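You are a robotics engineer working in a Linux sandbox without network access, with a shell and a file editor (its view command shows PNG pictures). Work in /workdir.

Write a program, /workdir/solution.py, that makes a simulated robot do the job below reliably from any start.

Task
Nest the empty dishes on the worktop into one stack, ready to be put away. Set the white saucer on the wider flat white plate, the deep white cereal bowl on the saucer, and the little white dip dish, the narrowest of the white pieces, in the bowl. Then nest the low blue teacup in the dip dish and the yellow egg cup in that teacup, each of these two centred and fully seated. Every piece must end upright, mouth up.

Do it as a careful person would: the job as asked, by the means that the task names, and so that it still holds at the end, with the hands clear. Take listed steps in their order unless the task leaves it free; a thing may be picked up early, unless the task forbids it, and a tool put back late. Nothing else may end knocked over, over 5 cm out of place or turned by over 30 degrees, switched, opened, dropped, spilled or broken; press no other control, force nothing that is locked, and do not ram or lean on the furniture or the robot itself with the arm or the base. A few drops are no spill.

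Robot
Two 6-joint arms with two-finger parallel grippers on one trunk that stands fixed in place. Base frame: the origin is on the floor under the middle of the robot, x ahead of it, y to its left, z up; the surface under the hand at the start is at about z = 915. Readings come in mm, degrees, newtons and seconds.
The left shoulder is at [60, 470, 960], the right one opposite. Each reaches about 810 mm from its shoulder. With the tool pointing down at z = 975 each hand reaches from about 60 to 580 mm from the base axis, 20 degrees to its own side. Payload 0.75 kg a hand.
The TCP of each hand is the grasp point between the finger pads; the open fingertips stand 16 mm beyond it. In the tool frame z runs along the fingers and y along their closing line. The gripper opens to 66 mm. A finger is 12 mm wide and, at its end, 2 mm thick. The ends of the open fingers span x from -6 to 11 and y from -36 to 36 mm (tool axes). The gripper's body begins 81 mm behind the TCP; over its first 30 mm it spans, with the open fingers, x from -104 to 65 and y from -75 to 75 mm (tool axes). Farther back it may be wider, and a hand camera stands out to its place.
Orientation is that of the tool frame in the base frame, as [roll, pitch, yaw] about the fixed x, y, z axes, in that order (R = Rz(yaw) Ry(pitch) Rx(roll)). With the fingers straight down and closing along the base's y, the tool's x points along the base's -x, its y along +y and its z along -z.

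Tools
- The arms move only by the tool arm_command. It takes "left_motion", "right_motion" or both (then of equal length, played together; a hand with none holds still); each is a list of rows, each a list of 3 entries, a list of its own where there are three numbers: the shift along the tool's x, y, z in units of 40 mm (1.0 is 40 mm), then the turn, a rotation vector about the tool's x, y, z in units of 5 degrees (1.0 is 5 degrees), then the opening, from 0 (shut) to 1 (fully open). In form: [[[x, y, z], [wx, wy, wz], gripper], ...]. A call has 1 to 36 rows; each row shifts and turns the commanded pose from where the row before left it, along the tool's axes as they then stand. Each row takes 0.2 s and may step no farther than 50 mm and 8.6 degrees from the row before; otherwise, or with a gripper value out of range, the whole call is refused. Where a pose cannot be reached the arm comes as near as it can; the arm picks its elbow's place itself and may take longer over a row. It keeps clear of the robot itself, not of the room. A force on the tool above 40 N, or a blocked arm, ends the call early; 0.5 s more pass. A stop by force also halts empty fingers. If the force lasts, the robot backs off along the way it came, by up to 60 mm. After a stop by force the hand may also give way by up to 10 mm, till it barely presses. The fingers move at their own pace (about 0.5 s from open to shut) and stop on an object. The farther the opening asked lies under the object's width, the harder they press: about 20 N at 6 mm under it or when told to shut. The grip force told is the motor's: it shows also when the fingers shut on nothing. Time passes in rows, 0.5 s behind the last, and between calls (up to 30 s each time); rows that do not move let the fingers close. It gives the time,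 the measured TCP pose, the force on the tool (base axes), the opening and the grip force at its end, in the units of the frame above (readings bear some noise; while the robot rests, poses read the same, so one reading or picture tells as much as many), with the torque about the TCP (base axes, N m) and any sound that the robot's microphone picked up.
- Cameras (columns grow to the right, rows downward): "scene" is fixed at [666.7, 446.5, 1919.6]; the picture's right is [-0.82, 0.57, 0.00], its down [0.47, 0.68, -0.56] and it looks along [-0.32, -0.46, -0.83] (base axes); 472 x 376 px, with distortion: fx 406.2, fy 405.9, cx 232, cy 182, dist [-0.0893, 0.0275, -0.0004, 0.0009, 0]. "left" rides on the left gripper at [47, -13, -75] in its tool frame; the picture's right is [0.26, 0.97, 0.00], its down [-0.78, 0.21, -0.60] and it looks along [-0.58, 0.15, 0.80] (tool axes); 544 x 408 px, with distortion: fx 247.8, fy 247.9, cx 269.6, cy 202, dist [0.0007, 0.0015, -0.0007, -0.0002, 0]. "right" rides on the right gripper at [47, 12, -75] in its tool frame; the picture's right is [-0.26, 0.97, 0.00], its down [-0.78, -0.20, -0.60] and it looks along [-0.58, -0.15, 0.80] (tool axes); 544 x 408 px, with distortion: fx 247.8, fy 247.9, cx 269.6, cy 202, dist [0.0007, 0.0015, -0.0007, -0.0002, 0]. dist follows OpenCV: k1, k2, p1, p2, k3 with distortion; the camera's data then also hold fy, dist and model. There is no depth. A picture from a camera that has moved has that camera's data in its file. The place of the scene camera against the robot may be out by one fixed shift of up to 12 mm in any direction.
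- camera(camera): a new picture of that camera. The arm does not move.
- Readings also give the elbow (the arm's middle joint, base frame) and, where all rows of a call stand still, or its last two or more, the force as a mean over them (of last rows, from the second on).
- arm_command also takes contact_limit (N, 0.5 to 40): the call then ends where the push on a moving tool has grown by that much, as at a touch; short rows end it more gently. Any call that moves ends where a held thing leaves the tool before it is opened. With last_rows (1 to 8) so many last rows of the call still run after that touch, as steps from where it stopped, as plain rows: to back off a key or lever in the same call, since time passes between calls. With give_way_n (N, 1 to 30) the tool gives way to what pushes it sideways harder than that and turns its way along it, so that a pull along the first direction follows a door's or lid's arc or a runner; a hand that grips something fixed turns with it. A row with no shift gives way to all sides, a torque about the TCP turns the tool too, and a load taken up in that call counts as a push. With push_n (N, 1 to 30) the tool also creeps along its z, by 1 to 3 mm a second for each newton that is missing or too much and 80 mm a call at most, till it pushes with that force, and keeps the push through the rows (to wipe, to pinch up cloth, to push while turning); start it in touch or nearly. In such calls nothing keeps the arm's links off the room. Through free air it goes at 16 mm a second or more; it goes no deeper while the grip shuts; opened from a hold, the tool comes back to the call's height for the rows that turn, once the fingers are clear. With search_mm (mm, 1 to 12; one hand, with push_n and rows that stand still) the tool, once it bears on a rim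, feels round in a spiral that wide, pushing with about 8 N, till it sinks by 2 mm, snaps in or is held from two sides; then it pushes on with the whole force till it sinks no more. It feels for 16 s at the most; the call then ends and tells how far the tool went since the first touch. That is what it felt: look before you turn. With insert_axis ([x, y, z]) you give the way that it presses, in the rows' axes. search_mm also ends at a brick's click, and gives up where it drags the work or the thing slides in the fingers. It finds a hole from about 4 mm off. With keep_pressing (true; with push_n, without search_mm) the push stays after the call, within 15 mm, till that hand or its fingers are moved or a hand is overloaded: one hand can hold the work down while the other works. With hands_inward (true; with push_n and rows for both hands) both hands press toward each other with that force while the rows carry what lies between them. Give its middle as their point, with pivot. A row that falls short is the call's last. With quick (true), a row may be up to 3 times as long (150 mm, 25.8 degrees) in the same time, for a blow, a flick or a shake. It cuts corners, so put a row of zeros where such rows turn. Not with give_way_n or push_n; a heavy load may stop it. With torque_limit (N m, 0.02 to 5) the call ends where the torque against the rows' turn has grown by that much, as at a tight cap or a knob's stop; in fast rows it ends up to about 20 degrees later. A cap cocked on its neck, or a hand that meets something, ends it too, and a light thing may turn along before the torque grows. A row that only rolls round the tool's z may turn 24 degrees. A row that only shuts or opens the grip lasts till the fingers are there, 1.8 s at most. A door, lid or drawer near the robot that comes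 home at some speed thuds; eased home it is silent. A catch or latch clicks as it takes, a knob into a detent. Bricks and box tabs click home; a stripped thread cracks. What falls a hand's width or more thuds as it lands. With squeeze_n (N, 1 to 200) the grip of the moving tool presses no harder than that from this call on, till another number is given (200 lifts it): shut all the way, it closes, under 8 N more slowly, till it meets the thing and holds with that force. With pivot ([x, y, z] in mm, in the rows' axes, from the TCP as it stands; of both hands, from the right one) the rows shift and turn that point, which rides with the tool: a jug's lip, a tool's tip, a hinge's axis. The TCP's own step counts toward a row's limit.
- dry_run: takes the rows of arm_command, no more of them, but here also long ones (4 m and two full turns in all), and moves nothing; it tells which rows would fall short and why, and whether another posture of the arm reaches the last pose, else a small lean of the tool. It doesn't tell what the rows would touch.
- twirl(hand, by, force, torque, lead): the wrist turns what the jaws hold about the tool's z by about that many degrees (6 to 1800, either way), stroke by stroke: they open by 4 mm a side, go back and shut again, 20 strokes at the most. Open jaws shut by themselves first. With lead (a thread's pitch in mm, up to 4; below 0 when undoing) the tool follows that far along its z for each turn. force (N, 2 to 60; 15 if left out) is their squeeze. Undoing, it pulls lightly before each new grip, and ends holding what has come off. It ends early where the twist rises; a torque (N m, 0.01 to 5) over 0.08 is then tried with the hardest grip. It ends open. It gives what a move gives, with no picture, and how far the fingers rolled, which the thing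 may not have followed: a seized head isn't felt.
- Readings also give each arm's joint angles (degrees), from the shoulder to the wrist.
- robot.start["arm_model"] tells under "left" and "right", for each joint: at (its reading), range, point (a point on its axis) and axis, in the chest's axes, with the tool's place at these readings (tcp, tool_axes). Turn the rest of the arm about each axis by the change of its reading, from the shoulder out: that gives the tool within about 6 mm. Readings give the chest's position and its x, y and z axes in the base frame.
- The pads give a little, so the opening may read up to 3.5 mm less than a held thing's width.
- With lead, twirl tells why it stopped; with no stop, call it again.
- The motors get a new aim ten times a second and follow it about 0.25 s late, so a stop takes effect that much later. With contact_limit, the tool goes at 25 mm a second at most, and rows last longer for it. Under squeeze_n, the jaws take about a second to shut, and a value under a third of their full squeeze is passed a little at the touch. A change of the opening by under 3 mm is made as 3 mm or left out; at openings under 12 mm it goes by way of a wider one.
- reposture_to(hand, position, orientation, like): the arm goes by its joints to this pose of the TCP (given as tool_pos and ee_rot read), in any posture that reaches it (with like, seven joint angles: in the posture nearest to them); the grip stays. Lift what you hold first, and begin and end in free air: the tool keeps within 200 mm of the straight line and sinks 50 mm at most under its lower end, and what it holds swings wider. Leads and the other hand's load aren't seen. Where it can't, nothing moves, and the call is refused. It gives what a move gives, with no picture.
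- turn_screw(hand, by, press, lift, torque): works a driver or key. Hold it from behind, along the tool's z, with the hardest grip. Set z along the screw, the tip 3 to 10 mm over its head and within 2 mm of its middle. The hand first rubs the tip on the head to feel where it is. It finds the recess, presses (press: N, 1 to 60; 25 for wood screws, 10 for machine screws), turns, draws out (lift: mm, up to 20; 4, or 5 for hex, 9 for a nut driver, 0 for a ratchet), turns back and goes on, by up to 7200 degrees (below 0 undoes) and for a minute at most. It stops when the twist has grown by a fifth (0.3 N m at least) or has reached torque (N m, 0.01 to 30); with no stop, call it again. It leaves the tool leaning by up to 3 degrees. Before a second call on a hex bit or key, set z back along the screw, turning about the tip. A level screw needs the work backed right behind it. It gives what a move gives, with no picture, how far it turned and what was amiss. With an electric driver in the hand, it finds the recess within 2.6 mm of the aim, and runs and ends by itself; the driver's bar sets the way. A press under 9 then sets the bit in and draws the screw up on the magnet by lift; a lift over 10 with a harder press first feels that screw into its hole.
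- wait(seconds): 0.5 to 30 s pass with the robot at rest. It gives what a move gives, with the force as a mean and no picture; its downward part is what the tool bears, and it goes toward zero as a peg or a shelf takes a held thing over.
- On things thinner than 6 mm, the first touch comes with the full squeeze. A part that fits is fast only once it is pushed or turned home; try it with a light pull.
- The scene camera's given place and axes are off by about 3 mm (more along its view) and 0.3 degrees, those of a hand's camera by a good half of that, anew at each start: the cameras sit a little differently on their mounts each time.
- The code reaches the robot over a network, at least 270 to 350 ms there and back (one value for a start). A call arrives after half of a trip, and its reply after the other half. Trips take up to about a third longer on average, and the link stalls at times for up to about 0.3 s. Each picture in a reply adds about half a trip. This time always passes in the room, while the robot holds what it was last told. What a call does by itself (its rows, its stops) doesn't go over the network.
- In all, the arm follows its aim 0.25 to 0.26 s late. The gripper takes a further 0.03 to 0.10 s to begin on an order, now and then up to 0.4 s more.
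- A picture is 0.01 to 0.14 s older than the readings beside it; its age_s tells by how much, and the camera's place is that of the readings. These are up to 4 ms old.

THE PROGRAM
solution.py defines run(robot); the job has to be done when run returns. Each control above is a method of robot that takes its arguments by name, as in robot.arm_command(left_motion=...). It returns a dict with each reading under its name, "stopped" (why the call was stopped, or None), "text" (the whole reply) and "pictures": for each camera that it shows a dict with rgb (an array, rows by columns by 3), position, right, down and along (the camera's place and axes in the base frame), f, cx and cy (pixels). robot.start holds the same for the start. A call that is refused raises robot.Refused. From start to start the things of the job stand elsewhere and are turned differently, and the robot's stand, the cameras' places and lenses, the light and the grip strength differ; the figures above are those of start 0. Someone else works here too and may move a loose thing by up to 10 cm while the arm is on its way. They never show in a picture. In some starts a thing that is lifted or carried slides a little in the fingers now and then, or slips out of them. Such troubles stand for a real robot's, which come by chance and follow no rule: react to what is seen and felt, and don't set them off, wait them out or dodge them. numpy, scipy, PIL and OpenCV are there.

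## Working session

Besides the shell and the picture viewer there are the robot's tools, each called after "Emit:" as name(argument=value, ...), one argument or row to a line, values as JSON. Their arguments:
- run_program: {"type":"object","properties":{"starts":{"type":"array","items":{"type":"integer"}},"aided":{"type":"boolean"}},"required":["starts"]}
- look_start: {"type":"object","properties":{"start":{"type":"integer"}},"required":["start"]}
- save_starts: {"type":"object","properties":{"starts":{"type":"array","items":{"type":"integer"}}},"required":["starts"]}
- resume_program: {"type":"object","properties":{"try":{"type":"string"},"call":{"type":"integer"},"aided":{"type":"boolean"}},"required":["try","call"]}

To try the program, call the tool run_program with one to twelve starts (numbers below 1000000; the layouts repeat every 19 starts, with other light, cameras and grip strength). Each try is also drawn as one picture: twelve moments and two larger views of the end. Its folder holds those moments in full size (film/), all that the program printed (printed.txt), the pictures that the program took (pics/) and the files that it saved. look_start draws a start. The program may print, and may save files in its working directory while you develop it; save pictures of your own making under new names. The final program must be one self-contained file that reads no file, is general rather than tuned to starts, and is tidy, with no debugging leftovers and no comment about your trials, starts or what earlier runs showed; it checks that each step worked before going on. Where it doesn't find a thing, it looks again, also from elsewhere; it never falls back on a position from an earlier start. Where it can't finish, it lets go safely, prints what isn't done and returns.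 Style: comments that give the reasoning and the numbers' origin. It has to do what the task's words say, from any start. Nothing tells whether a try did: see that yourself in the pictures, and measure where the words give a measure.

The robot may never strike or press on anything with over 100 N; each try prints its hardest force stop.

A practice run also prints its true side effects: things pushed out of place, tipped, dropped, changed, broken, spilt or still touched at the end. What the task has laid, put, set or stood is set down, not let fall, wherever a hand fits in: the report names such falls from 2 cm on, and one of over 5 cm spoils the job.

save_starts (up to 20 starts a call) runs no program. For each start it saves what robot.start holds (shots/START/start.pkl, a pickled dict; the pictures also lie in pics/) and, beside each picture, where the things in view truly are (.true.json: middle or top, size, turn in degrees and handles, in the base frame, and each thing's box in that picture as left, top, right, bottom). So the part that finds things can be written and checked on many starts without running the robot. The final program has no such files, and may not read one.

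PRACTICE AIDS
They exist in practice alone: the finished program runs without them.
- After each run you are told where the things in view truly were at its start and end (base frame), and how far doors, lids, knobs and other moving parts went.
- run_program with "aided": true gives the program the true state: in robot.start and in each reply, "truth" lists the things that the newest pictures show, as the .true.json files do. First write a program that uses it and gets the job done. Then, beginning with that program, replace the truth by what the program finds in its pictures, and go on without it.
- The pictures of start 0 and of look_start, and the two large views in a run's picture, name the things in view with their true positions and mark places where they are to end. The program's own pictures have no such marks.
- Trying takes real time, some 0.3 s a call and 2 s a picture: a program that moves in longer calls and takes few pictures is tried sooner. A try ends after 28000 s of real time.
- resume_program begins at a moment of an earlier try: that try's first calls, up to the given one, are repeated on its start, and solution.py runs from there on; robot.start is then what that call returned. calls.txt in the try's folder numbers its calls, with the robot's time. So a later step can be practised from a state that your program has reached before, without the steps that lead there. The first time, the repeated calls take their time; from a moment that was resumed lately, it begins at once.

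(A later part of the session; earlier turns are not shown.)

```bash
cd /workdir; wc src/*; cat src/a_model.py src/b_vision.py
```

```text
  231  1264  8874 src/a_model.py
  317  2212 18222 src/b_vision.py
  201  1476 11202 src/c_arm.py
  261  1828 14329 src/d_plan.py
  293  1497 14313 src/e_job.py
 1303  8277 66940 total
"""Nest the dishes on the worktop into one stack.

Every dish is a body of revolution of known size, so its outline in a picture gives its place and
tilt against that camera.  The scene camera gives first guesses.  The picking hand's own camera
guides the pinch, because the hands truly lie some millimetres and degrees off their readings.
The other hand then watches the stack and the carried dish together, so that the dish is centred
and levelled by what is seen, however it has come to sit in the grip.  Each dish that has been let
go is measured from two sides, and is taken up again if it does not sit.

Units are mm and degrees; poses are 4 x 4 matrices in the base frame, postures six joint angles.
"""
from collections import Counter
from copy import copy
from dataclasses import dataclass, field, replace
from itertools import product

import cv2
import numpy as np
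from numpy.linalg import inv
from scipy.linalg import block_diag
from scipy.ndimage import gaussian_filter1d
from scipy.spatial.transform import Rotation

TABLE = 915.0  # the worktop's height, as given; each close look corrects the hand against it
X_AXIS, Y_AXIS, UP = np.eye(3)
FLAT = np.array([1.0, 1.0, 0.0])


class Setback(Exception):
    """A step has not worked; the job makes things safe and tries it again."""


class Lost(Exception):
    """The job cannot go on."""


# ---------------------------------------------------------------- geometry

def length(v):
    return np.linalg.norm(v, axis=-1)


def unit(v):
    return v / (length(v)[..., None] + 1e-12)


def turn(vectors):
    """Rotation matrices of rotation vectors."""
    return Rotation.from_rotvec(np.radians(vectors).reshape(-1, 3)).as_matrix().reshape(*np.shape(vectors), 3)


def about(axis, angles):
    return turn(np.multiply.outer(angles, axis))


def turn_vector(M):
    return np.degrees(Rotation.from_matrix(M[:3, :3]).as_rotvec())


def swing(a, b):
    """Rotation vector that takes direction a to direction b by the shortest way."""
    normal = np.cross(a, b)
    return unit(normal) * np.degrees(np.arctan2(length(normal), a @ b))


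def wrap(angle):
    return (angle + 180) % 360 - 180


def heading(v):
    return np.degrees(np.arctan2(v[..., 1], v[..., 0]))


def frame(R, p):
    M = np.zeros(np.broadcast_shapes(np.shape(R)[:-2], np.shape(p)[:-1]) + (4, 4))
    M[..., :3, :3], M[..., :3, 3], M[..., 3, 3] = R, p, 1
    return M


def apply(M, points):
    return points @ M[:3, :3].T + M[:3, 3]


def shifted(M, v):
    return frame(M[..., :3, :3], M[..., :3, 3] + v)


def turned_about(point, vector):
    R = turn(vector)
    return frame(R, point - R @ point)


def circle(radius, z, count=96):
    a = np.linspace(0, 2 * np.pi, count, endpoint=False)
    return np.c_[radius * np.cos(a), radius * np.sin(a), np.full(count, z)]


def grid(half_x, half_y, step, heights=(0,)):
    xs, ys = (np.arange(-int(h / step), int(h / step) + 1) * step for h in (half_x, half_y))
    return np.stack(np.meshgrid(xs, ys, heights), -1).reshape(-1, 3).astype(float)


def doubt_of(across, height, tilt):
    """A doubt is the covariance of a shift in x, y, z and a tilt about x and y."""
    return np.diag([across, across, height, tilt, tilt]) ** 2.0


# ---------------------------------------------------------------- the dishes

WHITE, BLUE, YELLOW = range(3)


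@dataclass(frozen=True)
class Grip:
    """How a dish is held."""
    tips: tuple      # (radius, height) of the point between the fingertips, in the dish's cross-section
    lean: float      # of the fingers, outward from the vertical
    slope: float     # of their way in and out, likewise
    pitch: tuple     # most turn about the closing line: within the stack, and on the bare worktop
    approach: float  # opening on the way in
    release: float   # opening that frees the dish within the stack
    sag: float = 0   # by which the dish hangs where the fingers cannot lie along its wall


@dataclass(frozen=True, eq=False)
class Shape:
    """A dish's measures, read off side views against its overall size."""
    name: str
    colour: int
    wall: tuple        # outer (radius, height) points of the convex part, up to the rim
    floor: float       # height at which the next dish stands in it
    usual: float       # share of its edges that a good picture bears out; a wrong place gets half that
    lip: float = 0     # the rim's thickness, where its inner edge shows
    ring: tuple = ()   # (radius, height) of one more circle that shows: floor ring or foot
    handle: float = 0  # how far a handle reaches from the axis
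    leeway: float = 0  # how far off the middle of the dish under it it may stand
    grip: Grip = None

    @property
    def radius(self):
        return max(r for r, _ in self.wall)

    @property
    def height(self):
        return self.wall[-1][1]

    @property
    def extent(self):
        return max(self.radius, self.handle)


# All but the egg cup are wider than the jaws' 66 mm, so their wall is pinched.  The fingers are
# wedges: their backs slope by 23 degrees, and that decides what room they need in the stack.
PLATE = Shape("plate", WHITE, ((60, 0), (85, 10), (100, 18.5), (99, 20)), floor=6, usual=0.9)
# The saucer's wall rises at only 28 degrees.  The fingers come 40 degrees over the worktop, so that
# the lower one fits between saucer and plate; the saucer hangs, and the plate levels it again.
SAUCER = Shape("saucer", WHITE, ((34, 0), (45, 4), (62, 11.5), (75, 18.5), (74, 20)), floor=6, usual=0.85,
               ring=(30.3, 5.7), leeway=10, grip=Grip((56, 15.5), 50, 64, (0, 0), 24, 18, sag=17))
BOWL = Shape("bowl", WHITE, ((34, 0), (38, 8), (53, 20), (65, 35), (71.4, 51), (74.8, 66.5), (74, 68)), floor=8,
             usual=0.72, lip=3.5, ring=(32.5, 10), leeway=7, grip=Grip((69, 46), 17, 14, (36, 48), 34, 32))
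# The bowl leaves no room for leaning fingers, so the dip dish hangs from steep ones.
DIP_DISH = Shape("dip dish", WHITE, ((24, 0), (33, 8), (40, 18), (42.5, 28.7), (41.5, 30)), floor=8, usual=0.8,
                 lip=3, leeway=7, grip=Grip((38.5, 17), 5, 3, (24, 48), 28, 16, sag=8))
TEACUP = Shape("teacup", BLUE, ((22, 0), (24, 5), (32, 18), (38.7, 29), (41, 40), (43, 61), (42, 62)), floor=7,
               usual=0.66, lip=2.5, handle=69, leeway=5, grip=Grip((40.3, 45), 8, 5, (36, 48), 30, 24))
# The egg cup is held across its bowl, near the rim, which comes to stand 7 mm over the teacup's.
EGG_CUP = Shape("egg cup", YELLOW, ((11, 27), (18, 31), (22.5, 37), (24, 45), (25, 61), (24, 62)), floor=32,
                usual=0.75, lip=2.5, ring=(22, 3), leeway=5, grip=Grip((0, 46), 0, 0, (36, 66), 66, 56))
ORDER = (PLATE, SAUCER, BOWL, DIP_DISH, TEACUP, EGG_CUP)

# How far a dish may be from where it is thought to be, against those that it is seen with.
ON_TABLE = doubt_of(0.1, 0.1, 0.1)
IN_STACK = doubt_of(1, 0.4, 0.5)
NUDGED = doubt_of(3, 0.6, 1)
ASKEW = doubt_of(5, 4, 6)
CARRIED = doubt_of(10, 6, 6)
FALLEN = doubt_of(30, 10, 10)


@dataclass(frozen=True, eq=False)
class Dish:
    shape: Shape
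    foot: np.ndarray
    axis: np.ndarray = field(default_factory=lambda: UP)
    doubt: np.ndarray = field(default_factory=lambda: ON_TABLE)  # of the rim's middle
    match: float = 0  # share of the visible edges that the last pictures bore out, against the usual
    seen: float = 0   # share of the edges that were visible in them

    @property
    def pose(self):
        x = unit(np.cross(Y_AXIS, self.axis))
        return frame(np.c_[x, np.cross(self.axis, x), self.axis], self.foot)

    @property
    def top(self):
        return self.foot + self.axis * self.shape.height

    @property
    def middle(self):
        return (self.foot + self.top) / 2

    @property
    def tilt(self):
        return length(swing(self.axis, UP))

    @property
    def spread(self):
        return np.sqrt(self.doubt.diagonal()[:2].max())

    @property
    def lowest(self):
        """Height of the lowest point, which for a tilted dish is under its foot's middle."""
        rings = self.shape.wall + ((self.shape.ring,) if self.shape.ring else ())
        sine = length(self.axis[:2])
        return self.foot[2] + min(min(z * self.axis[2] - r * sine for r, z in rings), 0)

    def moved(self, M):
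        return replace(self, foot=apply(M, self.foot), axis=M[:3, :3] @ self.axis)

    def stepped(self, shift, tilt=(0, 0)):
        axis = turn([*tilt, 0]) @ self.axis
        return replace(self, axis=axis, foot=self.top + shift - axis * self.shape.height)

    def skin(self):
        """Points of the outer surface as spheres of no size, for clearance tests."""
        shape = self.shape
        rings = [(shape.wall[0][0], 0), *shape.wall[1:], (shape.extent, shape.height * (0.4 if shape.handle else 1))]
        points = apply(self.pose, np.vstack([circle(r, z, 12) for r, z in rings]))
        return np.c_[points, np.zeros(len(points))]


# ---------------------------------------------------------------- seeing

BINS = 16  # edge directions told apart in the coarse search


class View:
    """One picture, made ready for finding dishes in it."""

    def __init__(self, picture, scale=1.0):
        self.picture, self.scale, self.focal = picture, scale, picture["f"] * scale
        axes = np.array([picture["right"], picture["down"], picture["along"]]).T
        self.pose = frame(axes, picture["position"])
        self.pivot, self.doubt = self.eye, doubt_of(30, 6, 0.2)  # of the camera's pose against what it sees
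        rgb = cv2.resize(picture["rgb"].astype(np.float32), None, fx=scale, fy=scale, interpolation=cv2.INTER_AREA)
        grey = rgb.mean(2)
        self.rows, self.columns = grey.shape
        # The pale worktop fills much of each picture: it sets exposure and white balance.
        level = np.percentile(grey, 80)
        white = np.median(rgb[(grey > 0.8 * min(level, 240)) & (grey < 250)], axis=0)
        rgb *= white.mean() / white
        blue = (rgb[..., 2] - rgb[..., :2].mean(2)) / level
        # Each channel is scaled so that a slope of 1 per pixel is an edge just over the grain.
        self.channels = [(c / grain).astype(np.float32) for c, grain in
                         ((grey / level, 0.008), (np.maximum(blue, 0), 0.02), (np.maximum(-blue, 0), 0.03))]
        # The robot is dark and colourless; nothing is known of what lies behind it.
        dark = (cv2.GaussianBlur(grey, (0, 0), 1.2) < 0.45 * level) & (abs(cv2.GaussianBlur(blue, (0, 0), 1.5)) < 0.05)
        dark = cv2.morphologyEx(dark.astype(np.uint8), cv2.MORPH_OPEN, np.ones((5, 5), np.uint8))
        self.blind = cv2.dilate(dark, np.ones((7, 7), np.uint8)).astype(bool)
        self.blind[:3] = self.blind[-3:] = self.blind[:, :3] = self.blind[:, -3:] = True
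        self.maps = {}

    @property
    def eye(self):
        return self.pose[:3, 3]

    def moved(self, M):
        view = copy(self)
        view.pose, view.pivot = M @ self.pose, apply(M, self.pivot)
        return view

    def shifted(self, v):
        return self.moved(shifted(np.eye(4), v))

    def project(self, points):
        local = (points - self.eye) @ self.pose[:3, :3]
        depth = np.maximum(local[..., 2], 1.0)
        x, y = local[..., 0] / depth, local[..., 1] / depth
        k1, k2, p1, p2, k3 = self.picture["dist"]
        r2 = np.minimum(x * x + y * y, 2.5)  # the polynomial holds only as far as the corners
        k = 1 + r2 * (k1 + r2 * (k2 + r2 * k3))
        u = self.picture["f"] * (x * k + 2 * p1 * x * y + p2 * (r2 + 2 * x * x)) + self.picture["cx"]
        v = self.picture["fy"] * (y * k + p1 * (r2 + 2 * y * y) + 2 * p2 * x * y) + self.picture["cy"]
        return np.clip((np.stack([u, v], -1) + 0.5) * self.scale - 0.5, -3000, 3000)

    def index(self, pixels):
        whole = np.rint(pixels).astype(int)
        return np.clip(whole[..., 1], 0, self.rows - 1), np.clip(whole[..., 0], 0, self.columns - 1)

    def shows(self, point, border=0):
        u, v = self.project(point)
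        return -border < u < self.columns + border and -border < v < self.rows + border

    def edge_maps(self, channel):
        """For each direction, how far each pixel is more of a falling edge than its surroundings."""
        if channel not in self.maps:
            image = self.channels[channel]
            # Taking off the broad blur leaves sharp edges and drops soft shadows.
            gy, gx = np.gradient(cv2.GaussianBlur(image, (0, 0), 1) - cv2.GaussianBlur(image, (0, 0), 4))
            maps = []
            for c, s, _ in circle(1, 0, BINS).astype(np.float32):
                edge = np.tanh(np.maximum(-(gx * c + gy * s) - abs(gy * c - gx * s), 0))
                edge = cv2.GaussianBlur(edge, (0, 0), 1.2)
                maps.append((edge - cv2.blur(edge, (21, 21))) * ~self.blind)
            self.maps[channel] = np.array(maps)
        return self.maps[channel]

    def outline(self, dish):
        """The points of the dish that make its silhouette."""
        points = apply(dish.pose, np.vstack([circle(r, z) for r, z in dish.shape.wall]))
        rays = points - self.eye
        ahead = unit(rays.mean(0))
        across = unit(np.cross(ahead, self.pose[:3, 1]))
        flat = np.c_[rays @ across, rays @ np.cross(ahead, across)] / np.maximum(rays @ ahead, 1)[:, None]
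        return points[cv2.convexHull(flat.astype(np.float32), returnPoints=False).ravel()]

    def behind(self, points, dish):
        """Which points fall on the dish's silhouette, or within 3 pixels of it."""
        hull = self.project(self.outline(dish)).astype(np.float32)
        return np.array([cv2.pointPolygonTest(hull, p, True) > -3 for p in self.project(points).tolist()], bool)

    def under_rim(self, points, dish):
        """Which points in the dish are hidden by its near wall."""
        local, eye = apply(inv(dish.pose), points), apply(inv(dish.pose), self.eye)
        rise = dish.shape.height - local[:, 2]
        at_rim = local + (eye - local) * (rise / np.maximum(eye[2] - local[:, 2], 1e-3))[:, None]
        return (rise > 0) & (length(at_rim[:, :2]) > dish.shape.radius - 6)

    def trace(self, loop, spacing):
        """Points spaced evenly in the picture along a closed curve, and its outward normals there."""
        loop = np.vstack([loop, loop[:1]])
        pixels = self.project(loop)
        inside = np.clip(pixels, -60, [self.columns + 60, self.rows + 60])
        arc = np.r_[0, np.cumsum(length(np.diff(inside, axis=0)) + 1e-6)]
        marks = np.linspace(0, arc[-1], max(int(arc[-1] / spacing), 16), endpoint=False)
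        before, points, after = (np.stack([np.interp((marks + d) % arc[-1], arc, c) for c in loop.T], 1)
                                 for d in (-1.5, 0, 1.5))
        along = unit(self.project(after) - self.project(before))
        sense = np.sign(np.sum(pixels[:-1, 0] * pixels[1:, 1] - pixels[:-1, 1] * pixels[1:, 0]))
        return points, sense * np.c_[along[:, 1], -along[:, 0]]

    def edges(self, dish, company, spacing=3):
        """The edges that the dish should show: points, normals, weights and channels.

        The two weights are for a channel that falls along the normal and for one that
        rises.  A lip catches more light than what lies on either side of it, as a rule.
        """
        shape, to_dish = dish.shape, inv(dish.pose)
        eye = apply(to_dish, self.eye)
        from_above = eye[2] > shape.height + 8
        parts = []

        def near(points):
            return unit(apply(to_dish, points)[:, :2]) @ eye[:2] > 0.6 * shape.radius

        def add(points, normals, keep, weights, channel):
            count = len(points[keep])
            parts.append((points[keep], normals[keep], np.tile(weights, (count, 1)), np.full(count, channel)))

        points, normals = self.trace(self.outline(dish), spacing)
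        if shape.colour == WHITE:
            add(points, normals, slice(None), (1, 0.6), WHITE)
        else:  # the cups are pale inside, and their far lip is too thin to show colour
            lip = (apply(to_dish, points)[:, 2] > shape.height - 1.5) & from_above
            add(points, normals, ~lip, (1, 0), shape.colour)
            add(points, normals, lip, (0.3, 0.6), WHITE)
        if shape.lip and from_above:
            inner = apply(dish.pose, circle(shape.radius - shape.lip, shape.height - 0.5))
            points, normals = self.trace(inner, spacing)
            add(points, -normals, near(points), (1, 0), shape.colour)
            if shape.colour == WHITE:
                add(points, -normals, ~near(points), (0.6, 0), WHITE)
        if shape.ring:
            points, normals = self.trace(apply(dish.pose, circle(*shape.ring)), spacing)
            if shape.colour == WHITE:
                add(points, normals, ~self.under_rim(points, dish), (0.5, 0.3), WHITE)
            else:
                add(points, normals, near(points) & ~self.behind(points, dish), (1, 0), shape.colour)
        points, normals, weights, channels = (np.concatenate(p) for p in zip(*parts))
        keep = np.ones(len(points), bool)
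        for other in company:
            if other.shape is not shape and length((other.foot - dish.foot)[:2]) < other.shape.radius + shape.radius:
                keep &= ~(self.behind if other.foot[2] > dish.foot[2] else self.under_rim)(points, other)
        return points[keep], normals[keep], weights[keep], channels[keep]

    def scan(self, dishes, shifts, company):
        """Mean edge evidence for the dishes, moved together by each of these small shifts."""
        evidence, total = np.zeros(len(shifts)), 1e-9
        size = max(np.ptp(self.project(self.outline(d)), axis=0).max() for d in dishes)
        for dish in dishes:
            points, normals, weights, channels = self.edges(dish, company, np.clip(size / 14, 3, 15))
            way = np.rint(np.arctan2(normals[:, 1], normals[:, 0]) / (2 * np.pi) * BINS).astype(int)
            rows, columns = self.index(self.project(points + shifts[:, None]))
            for channel in set(channels):
                m, maps = channels == channel, self.edge_maps(channel)
                falling, rising = (maps[(way[m] + k) % BINS, rows[:, m], columns[:, m]] for k in (0, BINS // 2))
                evidence += np.maximum(falling * weights[m, 0], rising * weights[m, 1]).sum(1)
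            total += weights.max(1).sum()
        return evidence / total

    def search(self, dishes, half_x, half_y, heights=(0,), company=(), count=4):
        """The likeliest shifts of a group of dishes, best first."""
        middle = dishes[0].top
        distance = length(middle - self.eye)
        pixel = distance / self.focal
        # An outline keeps its form over a patch of about a tenth of its distance.
        step = 1.7 * pixel
        patch = grid(*[min(0.06 * distance, half_x)] * 2, step, heights)
        pitch = np.ptp(patch[:, 0]) + step
        shifts, evidence = [np.zeros((1, 3))], [np.zeros(1)]
        for cell in grid(half_x + 0.4 * pitch, half_y + 0.4 * pitch, pitch):
            if self.shows(middle + cell, border=dishes[0].shape.radius / pixel):
                there = [d.stepped(cell) for d in dishes]
                shifts.append(cell + patch)
                evidence.append(self.scan(there, patch, [*there, *(d for d in company if d not in dishes)]))
        shifts, evidence, best = np.vstack(shifts), np.concatenate(evidence), []
        for _ in range(count):
            best.append(shifts[evidence.argmax()])
            evidence[length(shifts - best[-1]) < 7 * pixel] = -1
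        return best

    def measure(self, dish, company, reach):
        """Find the true edge within `reach` pixels of each expected one.

        Returns the points, the pixels by which each mm in x, y, z moves their edge, the offsets and
        the strengths; then the weight of the edges that are borne out, visible and expected.
        """
        points, normals, weights, channels = self.edges(dish, company)
        pixels, expected = self.project(points), weights.max(1).sum()
        free = ~self.blind[self.index(pixels)]
        points, normals, weights, channels, pixels = (a[free] for a in (points, normals, weights, channels, pixels))
        if not len(points):
            return points, points, np.zeros(0), np.zeros(0), (0, 0, expected)
        steps = np.arange(-int(2 * reach) - 12, int(2 * reach) + 13) / 2
        lines = pixels[:, None] + steps[:, None] * normals[:, None]
        along = np.c_[-normals[:, 1], normals[:, 0]][:, None]
        profiles = np.zeros(lines.shape[:2])
        for channel, k in product(set(channels), range(-2, 3)):  # a mean along the edge quiets the grain
            m = channels == channel
            profiles[m] += cv2.remap(self.channels[channel], (lines + k * along)[m].astype(np.float32), None,
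                                     cv2.INTER_LINEAR, borderMode=cv2.BORDER_REPLICATE) / 5
        sharp, broad = (gaussian_filter1d(profiles, s, axis=1, order=1) for s in (1.6, 8))
        fall = (2 * (broad - sharp) * ~self.blind[self.index(lines)])[:, 11:-11]
        left, size, right = abs(fall[:, :-2]), abs(fall[:, 1:-1]), abs(fall[:, 2:])
        steps = steps[12:-12]
        strength = ((size >= left) & (size > right)) * np.tanh(0.6 * size ** 2)
        strength *= np.where(fall[:, 1:-1] > 0, weights[:, :1], weights[:, 1:])
        best = np.arange(len(points)), (strength * np.exp(-(steps / reach) ** 2)).argmax(1)
        # The top of a parabola through the peak gives the fraction of a step.
        fraction = (right - left)[best] / np.maximum((2 * size - left - right)[best], 1e-9)
        offsets, strength = steps[best[1]] + 0.25 * np.clip(fraction, -1, 1), strength[best]
        rates = ((self.project(points + 0.1 * np.eye(3)[:, None]) - pixels) * normals).sum(2).T / 0.1
        borne_out = (strength * np.exp(-(offsets / 1.2) ** 2)).sum()
        return points, rates, offsets, strength, (borne_out, weights.max(1).sum(), expected)

    def bare(self, spot, radius):
        """Whether a round patch of the worktop shows with nothing on it: no edge, and no colour."""
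        if "plain" not in self.maps:
            sharp = [cv2.GaussianBlur(c, (0, 0), 1.2) - cv2.GaussianBlur(c, (0, 0), 3) for c in self.channels]
            self.maps["plain"] = (np.abs(sharp).max(0) < 2) & (np.max(self.channels[1:], axis=0) < 4) & ~self.blind
        patch = grid(radius, radius, 4)
        return self.maps["plain"][self.index(self.project(spot + patch[length(patch) < radius]))].mean() > 0.99

    def handle_bearing(self, cup):
        """Where the cup's handle points: the bearing whose loop is blue, or else hidden behind the cup."""
        loop = np.array([[50, 0, 54], [58, 0, 54], [64, 0, 48], [65.5, 0, 40], [61, 0, 30], [52, 0, 23], [44, 0, 19]])
        bearings, scores = np.arange(0, 360, 5), []
        for bearing in bearings:
            points = apply(cup.pose, loop @ about(UP, bearing).T)
            at = self.index(self.project(points))
            blue = np.clip(self.channels[BLUE][at] / 4, 0, 1)
            scores.append(np.where(self.behind(points, cup) | self.blind[at], 0.4, blue).mean())
        return bearings[gaussian_filter1d(scores, 1.5, mode="wrap").argmax()]


@dataclass(frozen=True)
class Sighting:
    """Dishes that stand together, and the pictures that show them.

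    The dishes are the datum: it is the cameras that are moved to fit, and each dish only within its doubt.
    """
    views: list
    dishes: list

    @property
    def rating(self):
        """How well the pictures bear out the dishes; each counts by how much of it is in sight."""
        return sum(d.match * d.seen for d in self.dishes) / max(sum(d.seen for d in self.dishes), 0.4)

    def sure(self, least=0.7):
        """Whether the group is there, and above all its last dish."""
        last = self.dishes[-1]
        return self.rating > least and last.match > least - 0.1 and last.seen > 0.2

    def shifted(self, v):
        return Sighting([view.shifted(v) for view in self.views], [dish.stepped(v) for dish in self.dishes])

    def stepped(self, steps):
        views = [view.moved(shifted(turned_about(view.pivot, [*step[3:], 0]), step[:3]))
                 for view, step in zip(self.views, steps)]
        return Sighting(views, [d.stepped(step[:3], step[3:]) for d, step in zip(self.dishes, steps[len(views):])])

    def fitted(self, widest=5):
        """Cameras and dishes, fitted to the edges by robust least squares within an ever narrower band."""
        def motion(points, rates, pivot):
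            return np.c_[rates, np.radians(np.cross(points - pivot, rates))[:, :2]]

        prior = inv(block_diag(*(thing.doubt for thing in self.views + self.dishes)))
        x = np.zeros(len(prior))
        for reach in (*np.geomspace(widest, 2, int(widest / 2) + 3), 2, 2):
            now, rows, tallies = self.stepped(x.reshape(-1, 5)), [], np.zeros((len(self.dishes), 3))
            for (v, view), (i, dish) in product(enumerate(now.views), enumerate(now.dishes)):
                points, rates, offsets, strength, tally = view.measure(dish, now.dishes, reach)
                J = np.zeros((len(points), len(x) // 5, 5))
                J[:, v], J[:, len(now.views) + i] = -motion(points, rates, view.pivot), motion(points, rates, dish.top)
                rows.append((J.reshape(-1, len(x)), offsets, strength))
                tallies[i] += tally
            J, offsets, strength = (np.concatenate(r) for r in zip(*rows))
            step = np.zeros(len(x))
            for _ in range(4):
                # Neighbouring points err together, so each counts as less sure than it is.
                w = strength / (1 + ((offsets - J @ step) / (0.3 * reach)) ** 2) / (0.8 * reach) ** 2
                step = np.linalg.solve(J.T @ (J * w[:, None]) + prior, J.T @ (w * offsets) - prior @ x)
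            x += step
        now = self.stepped(x.reshape(-1, 5))
        return Sighting(now.views, [replace(d, match=borne_out / max(visible, 10) / d.shape.usual,
                                            seen=visible / max(expected, 1))
                                    for d, (borne_out, visible, expected) in zip(now.dishes, tallies)])


def best_of(sightings):
    return max(sightings, key=lambda sighting: sighting.rating)


def locate(view, dishes, half):
    """Find a group of dishes within `half` mm of where it is thought to be, then each doubtful one in it."""
    firm = [d for d in dishes if d.spread < 6]
    shifts = view.search(firm, half, half, (-8, 0, 8) if 15 < half < 60 else (0,), dishes, 3 if half > 15 else 1)
    found = best_of(Sighting([view.shifted(-shift)], dishes).fitted() for shift in shifts)
    for i, dish in reversed(list(enumerate(dishes))):
        if dish.spread > 2:
            shifts = found.views[0].search([dish], *[4 * dish.spread] * 2, (0,), found.dishes, 1 + int(dish.spread / 5))
            others = (replace(found, dishes=[*found.dishes[:i], dish.stepped(shift), *found.dishes[i + 1:]])
                      for shift in shifts if length(dish.top + shift - found.dishes[i].top) > 2)
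            found = best_of([found, *(other.fitted(4) for other in others)])
    return found
```

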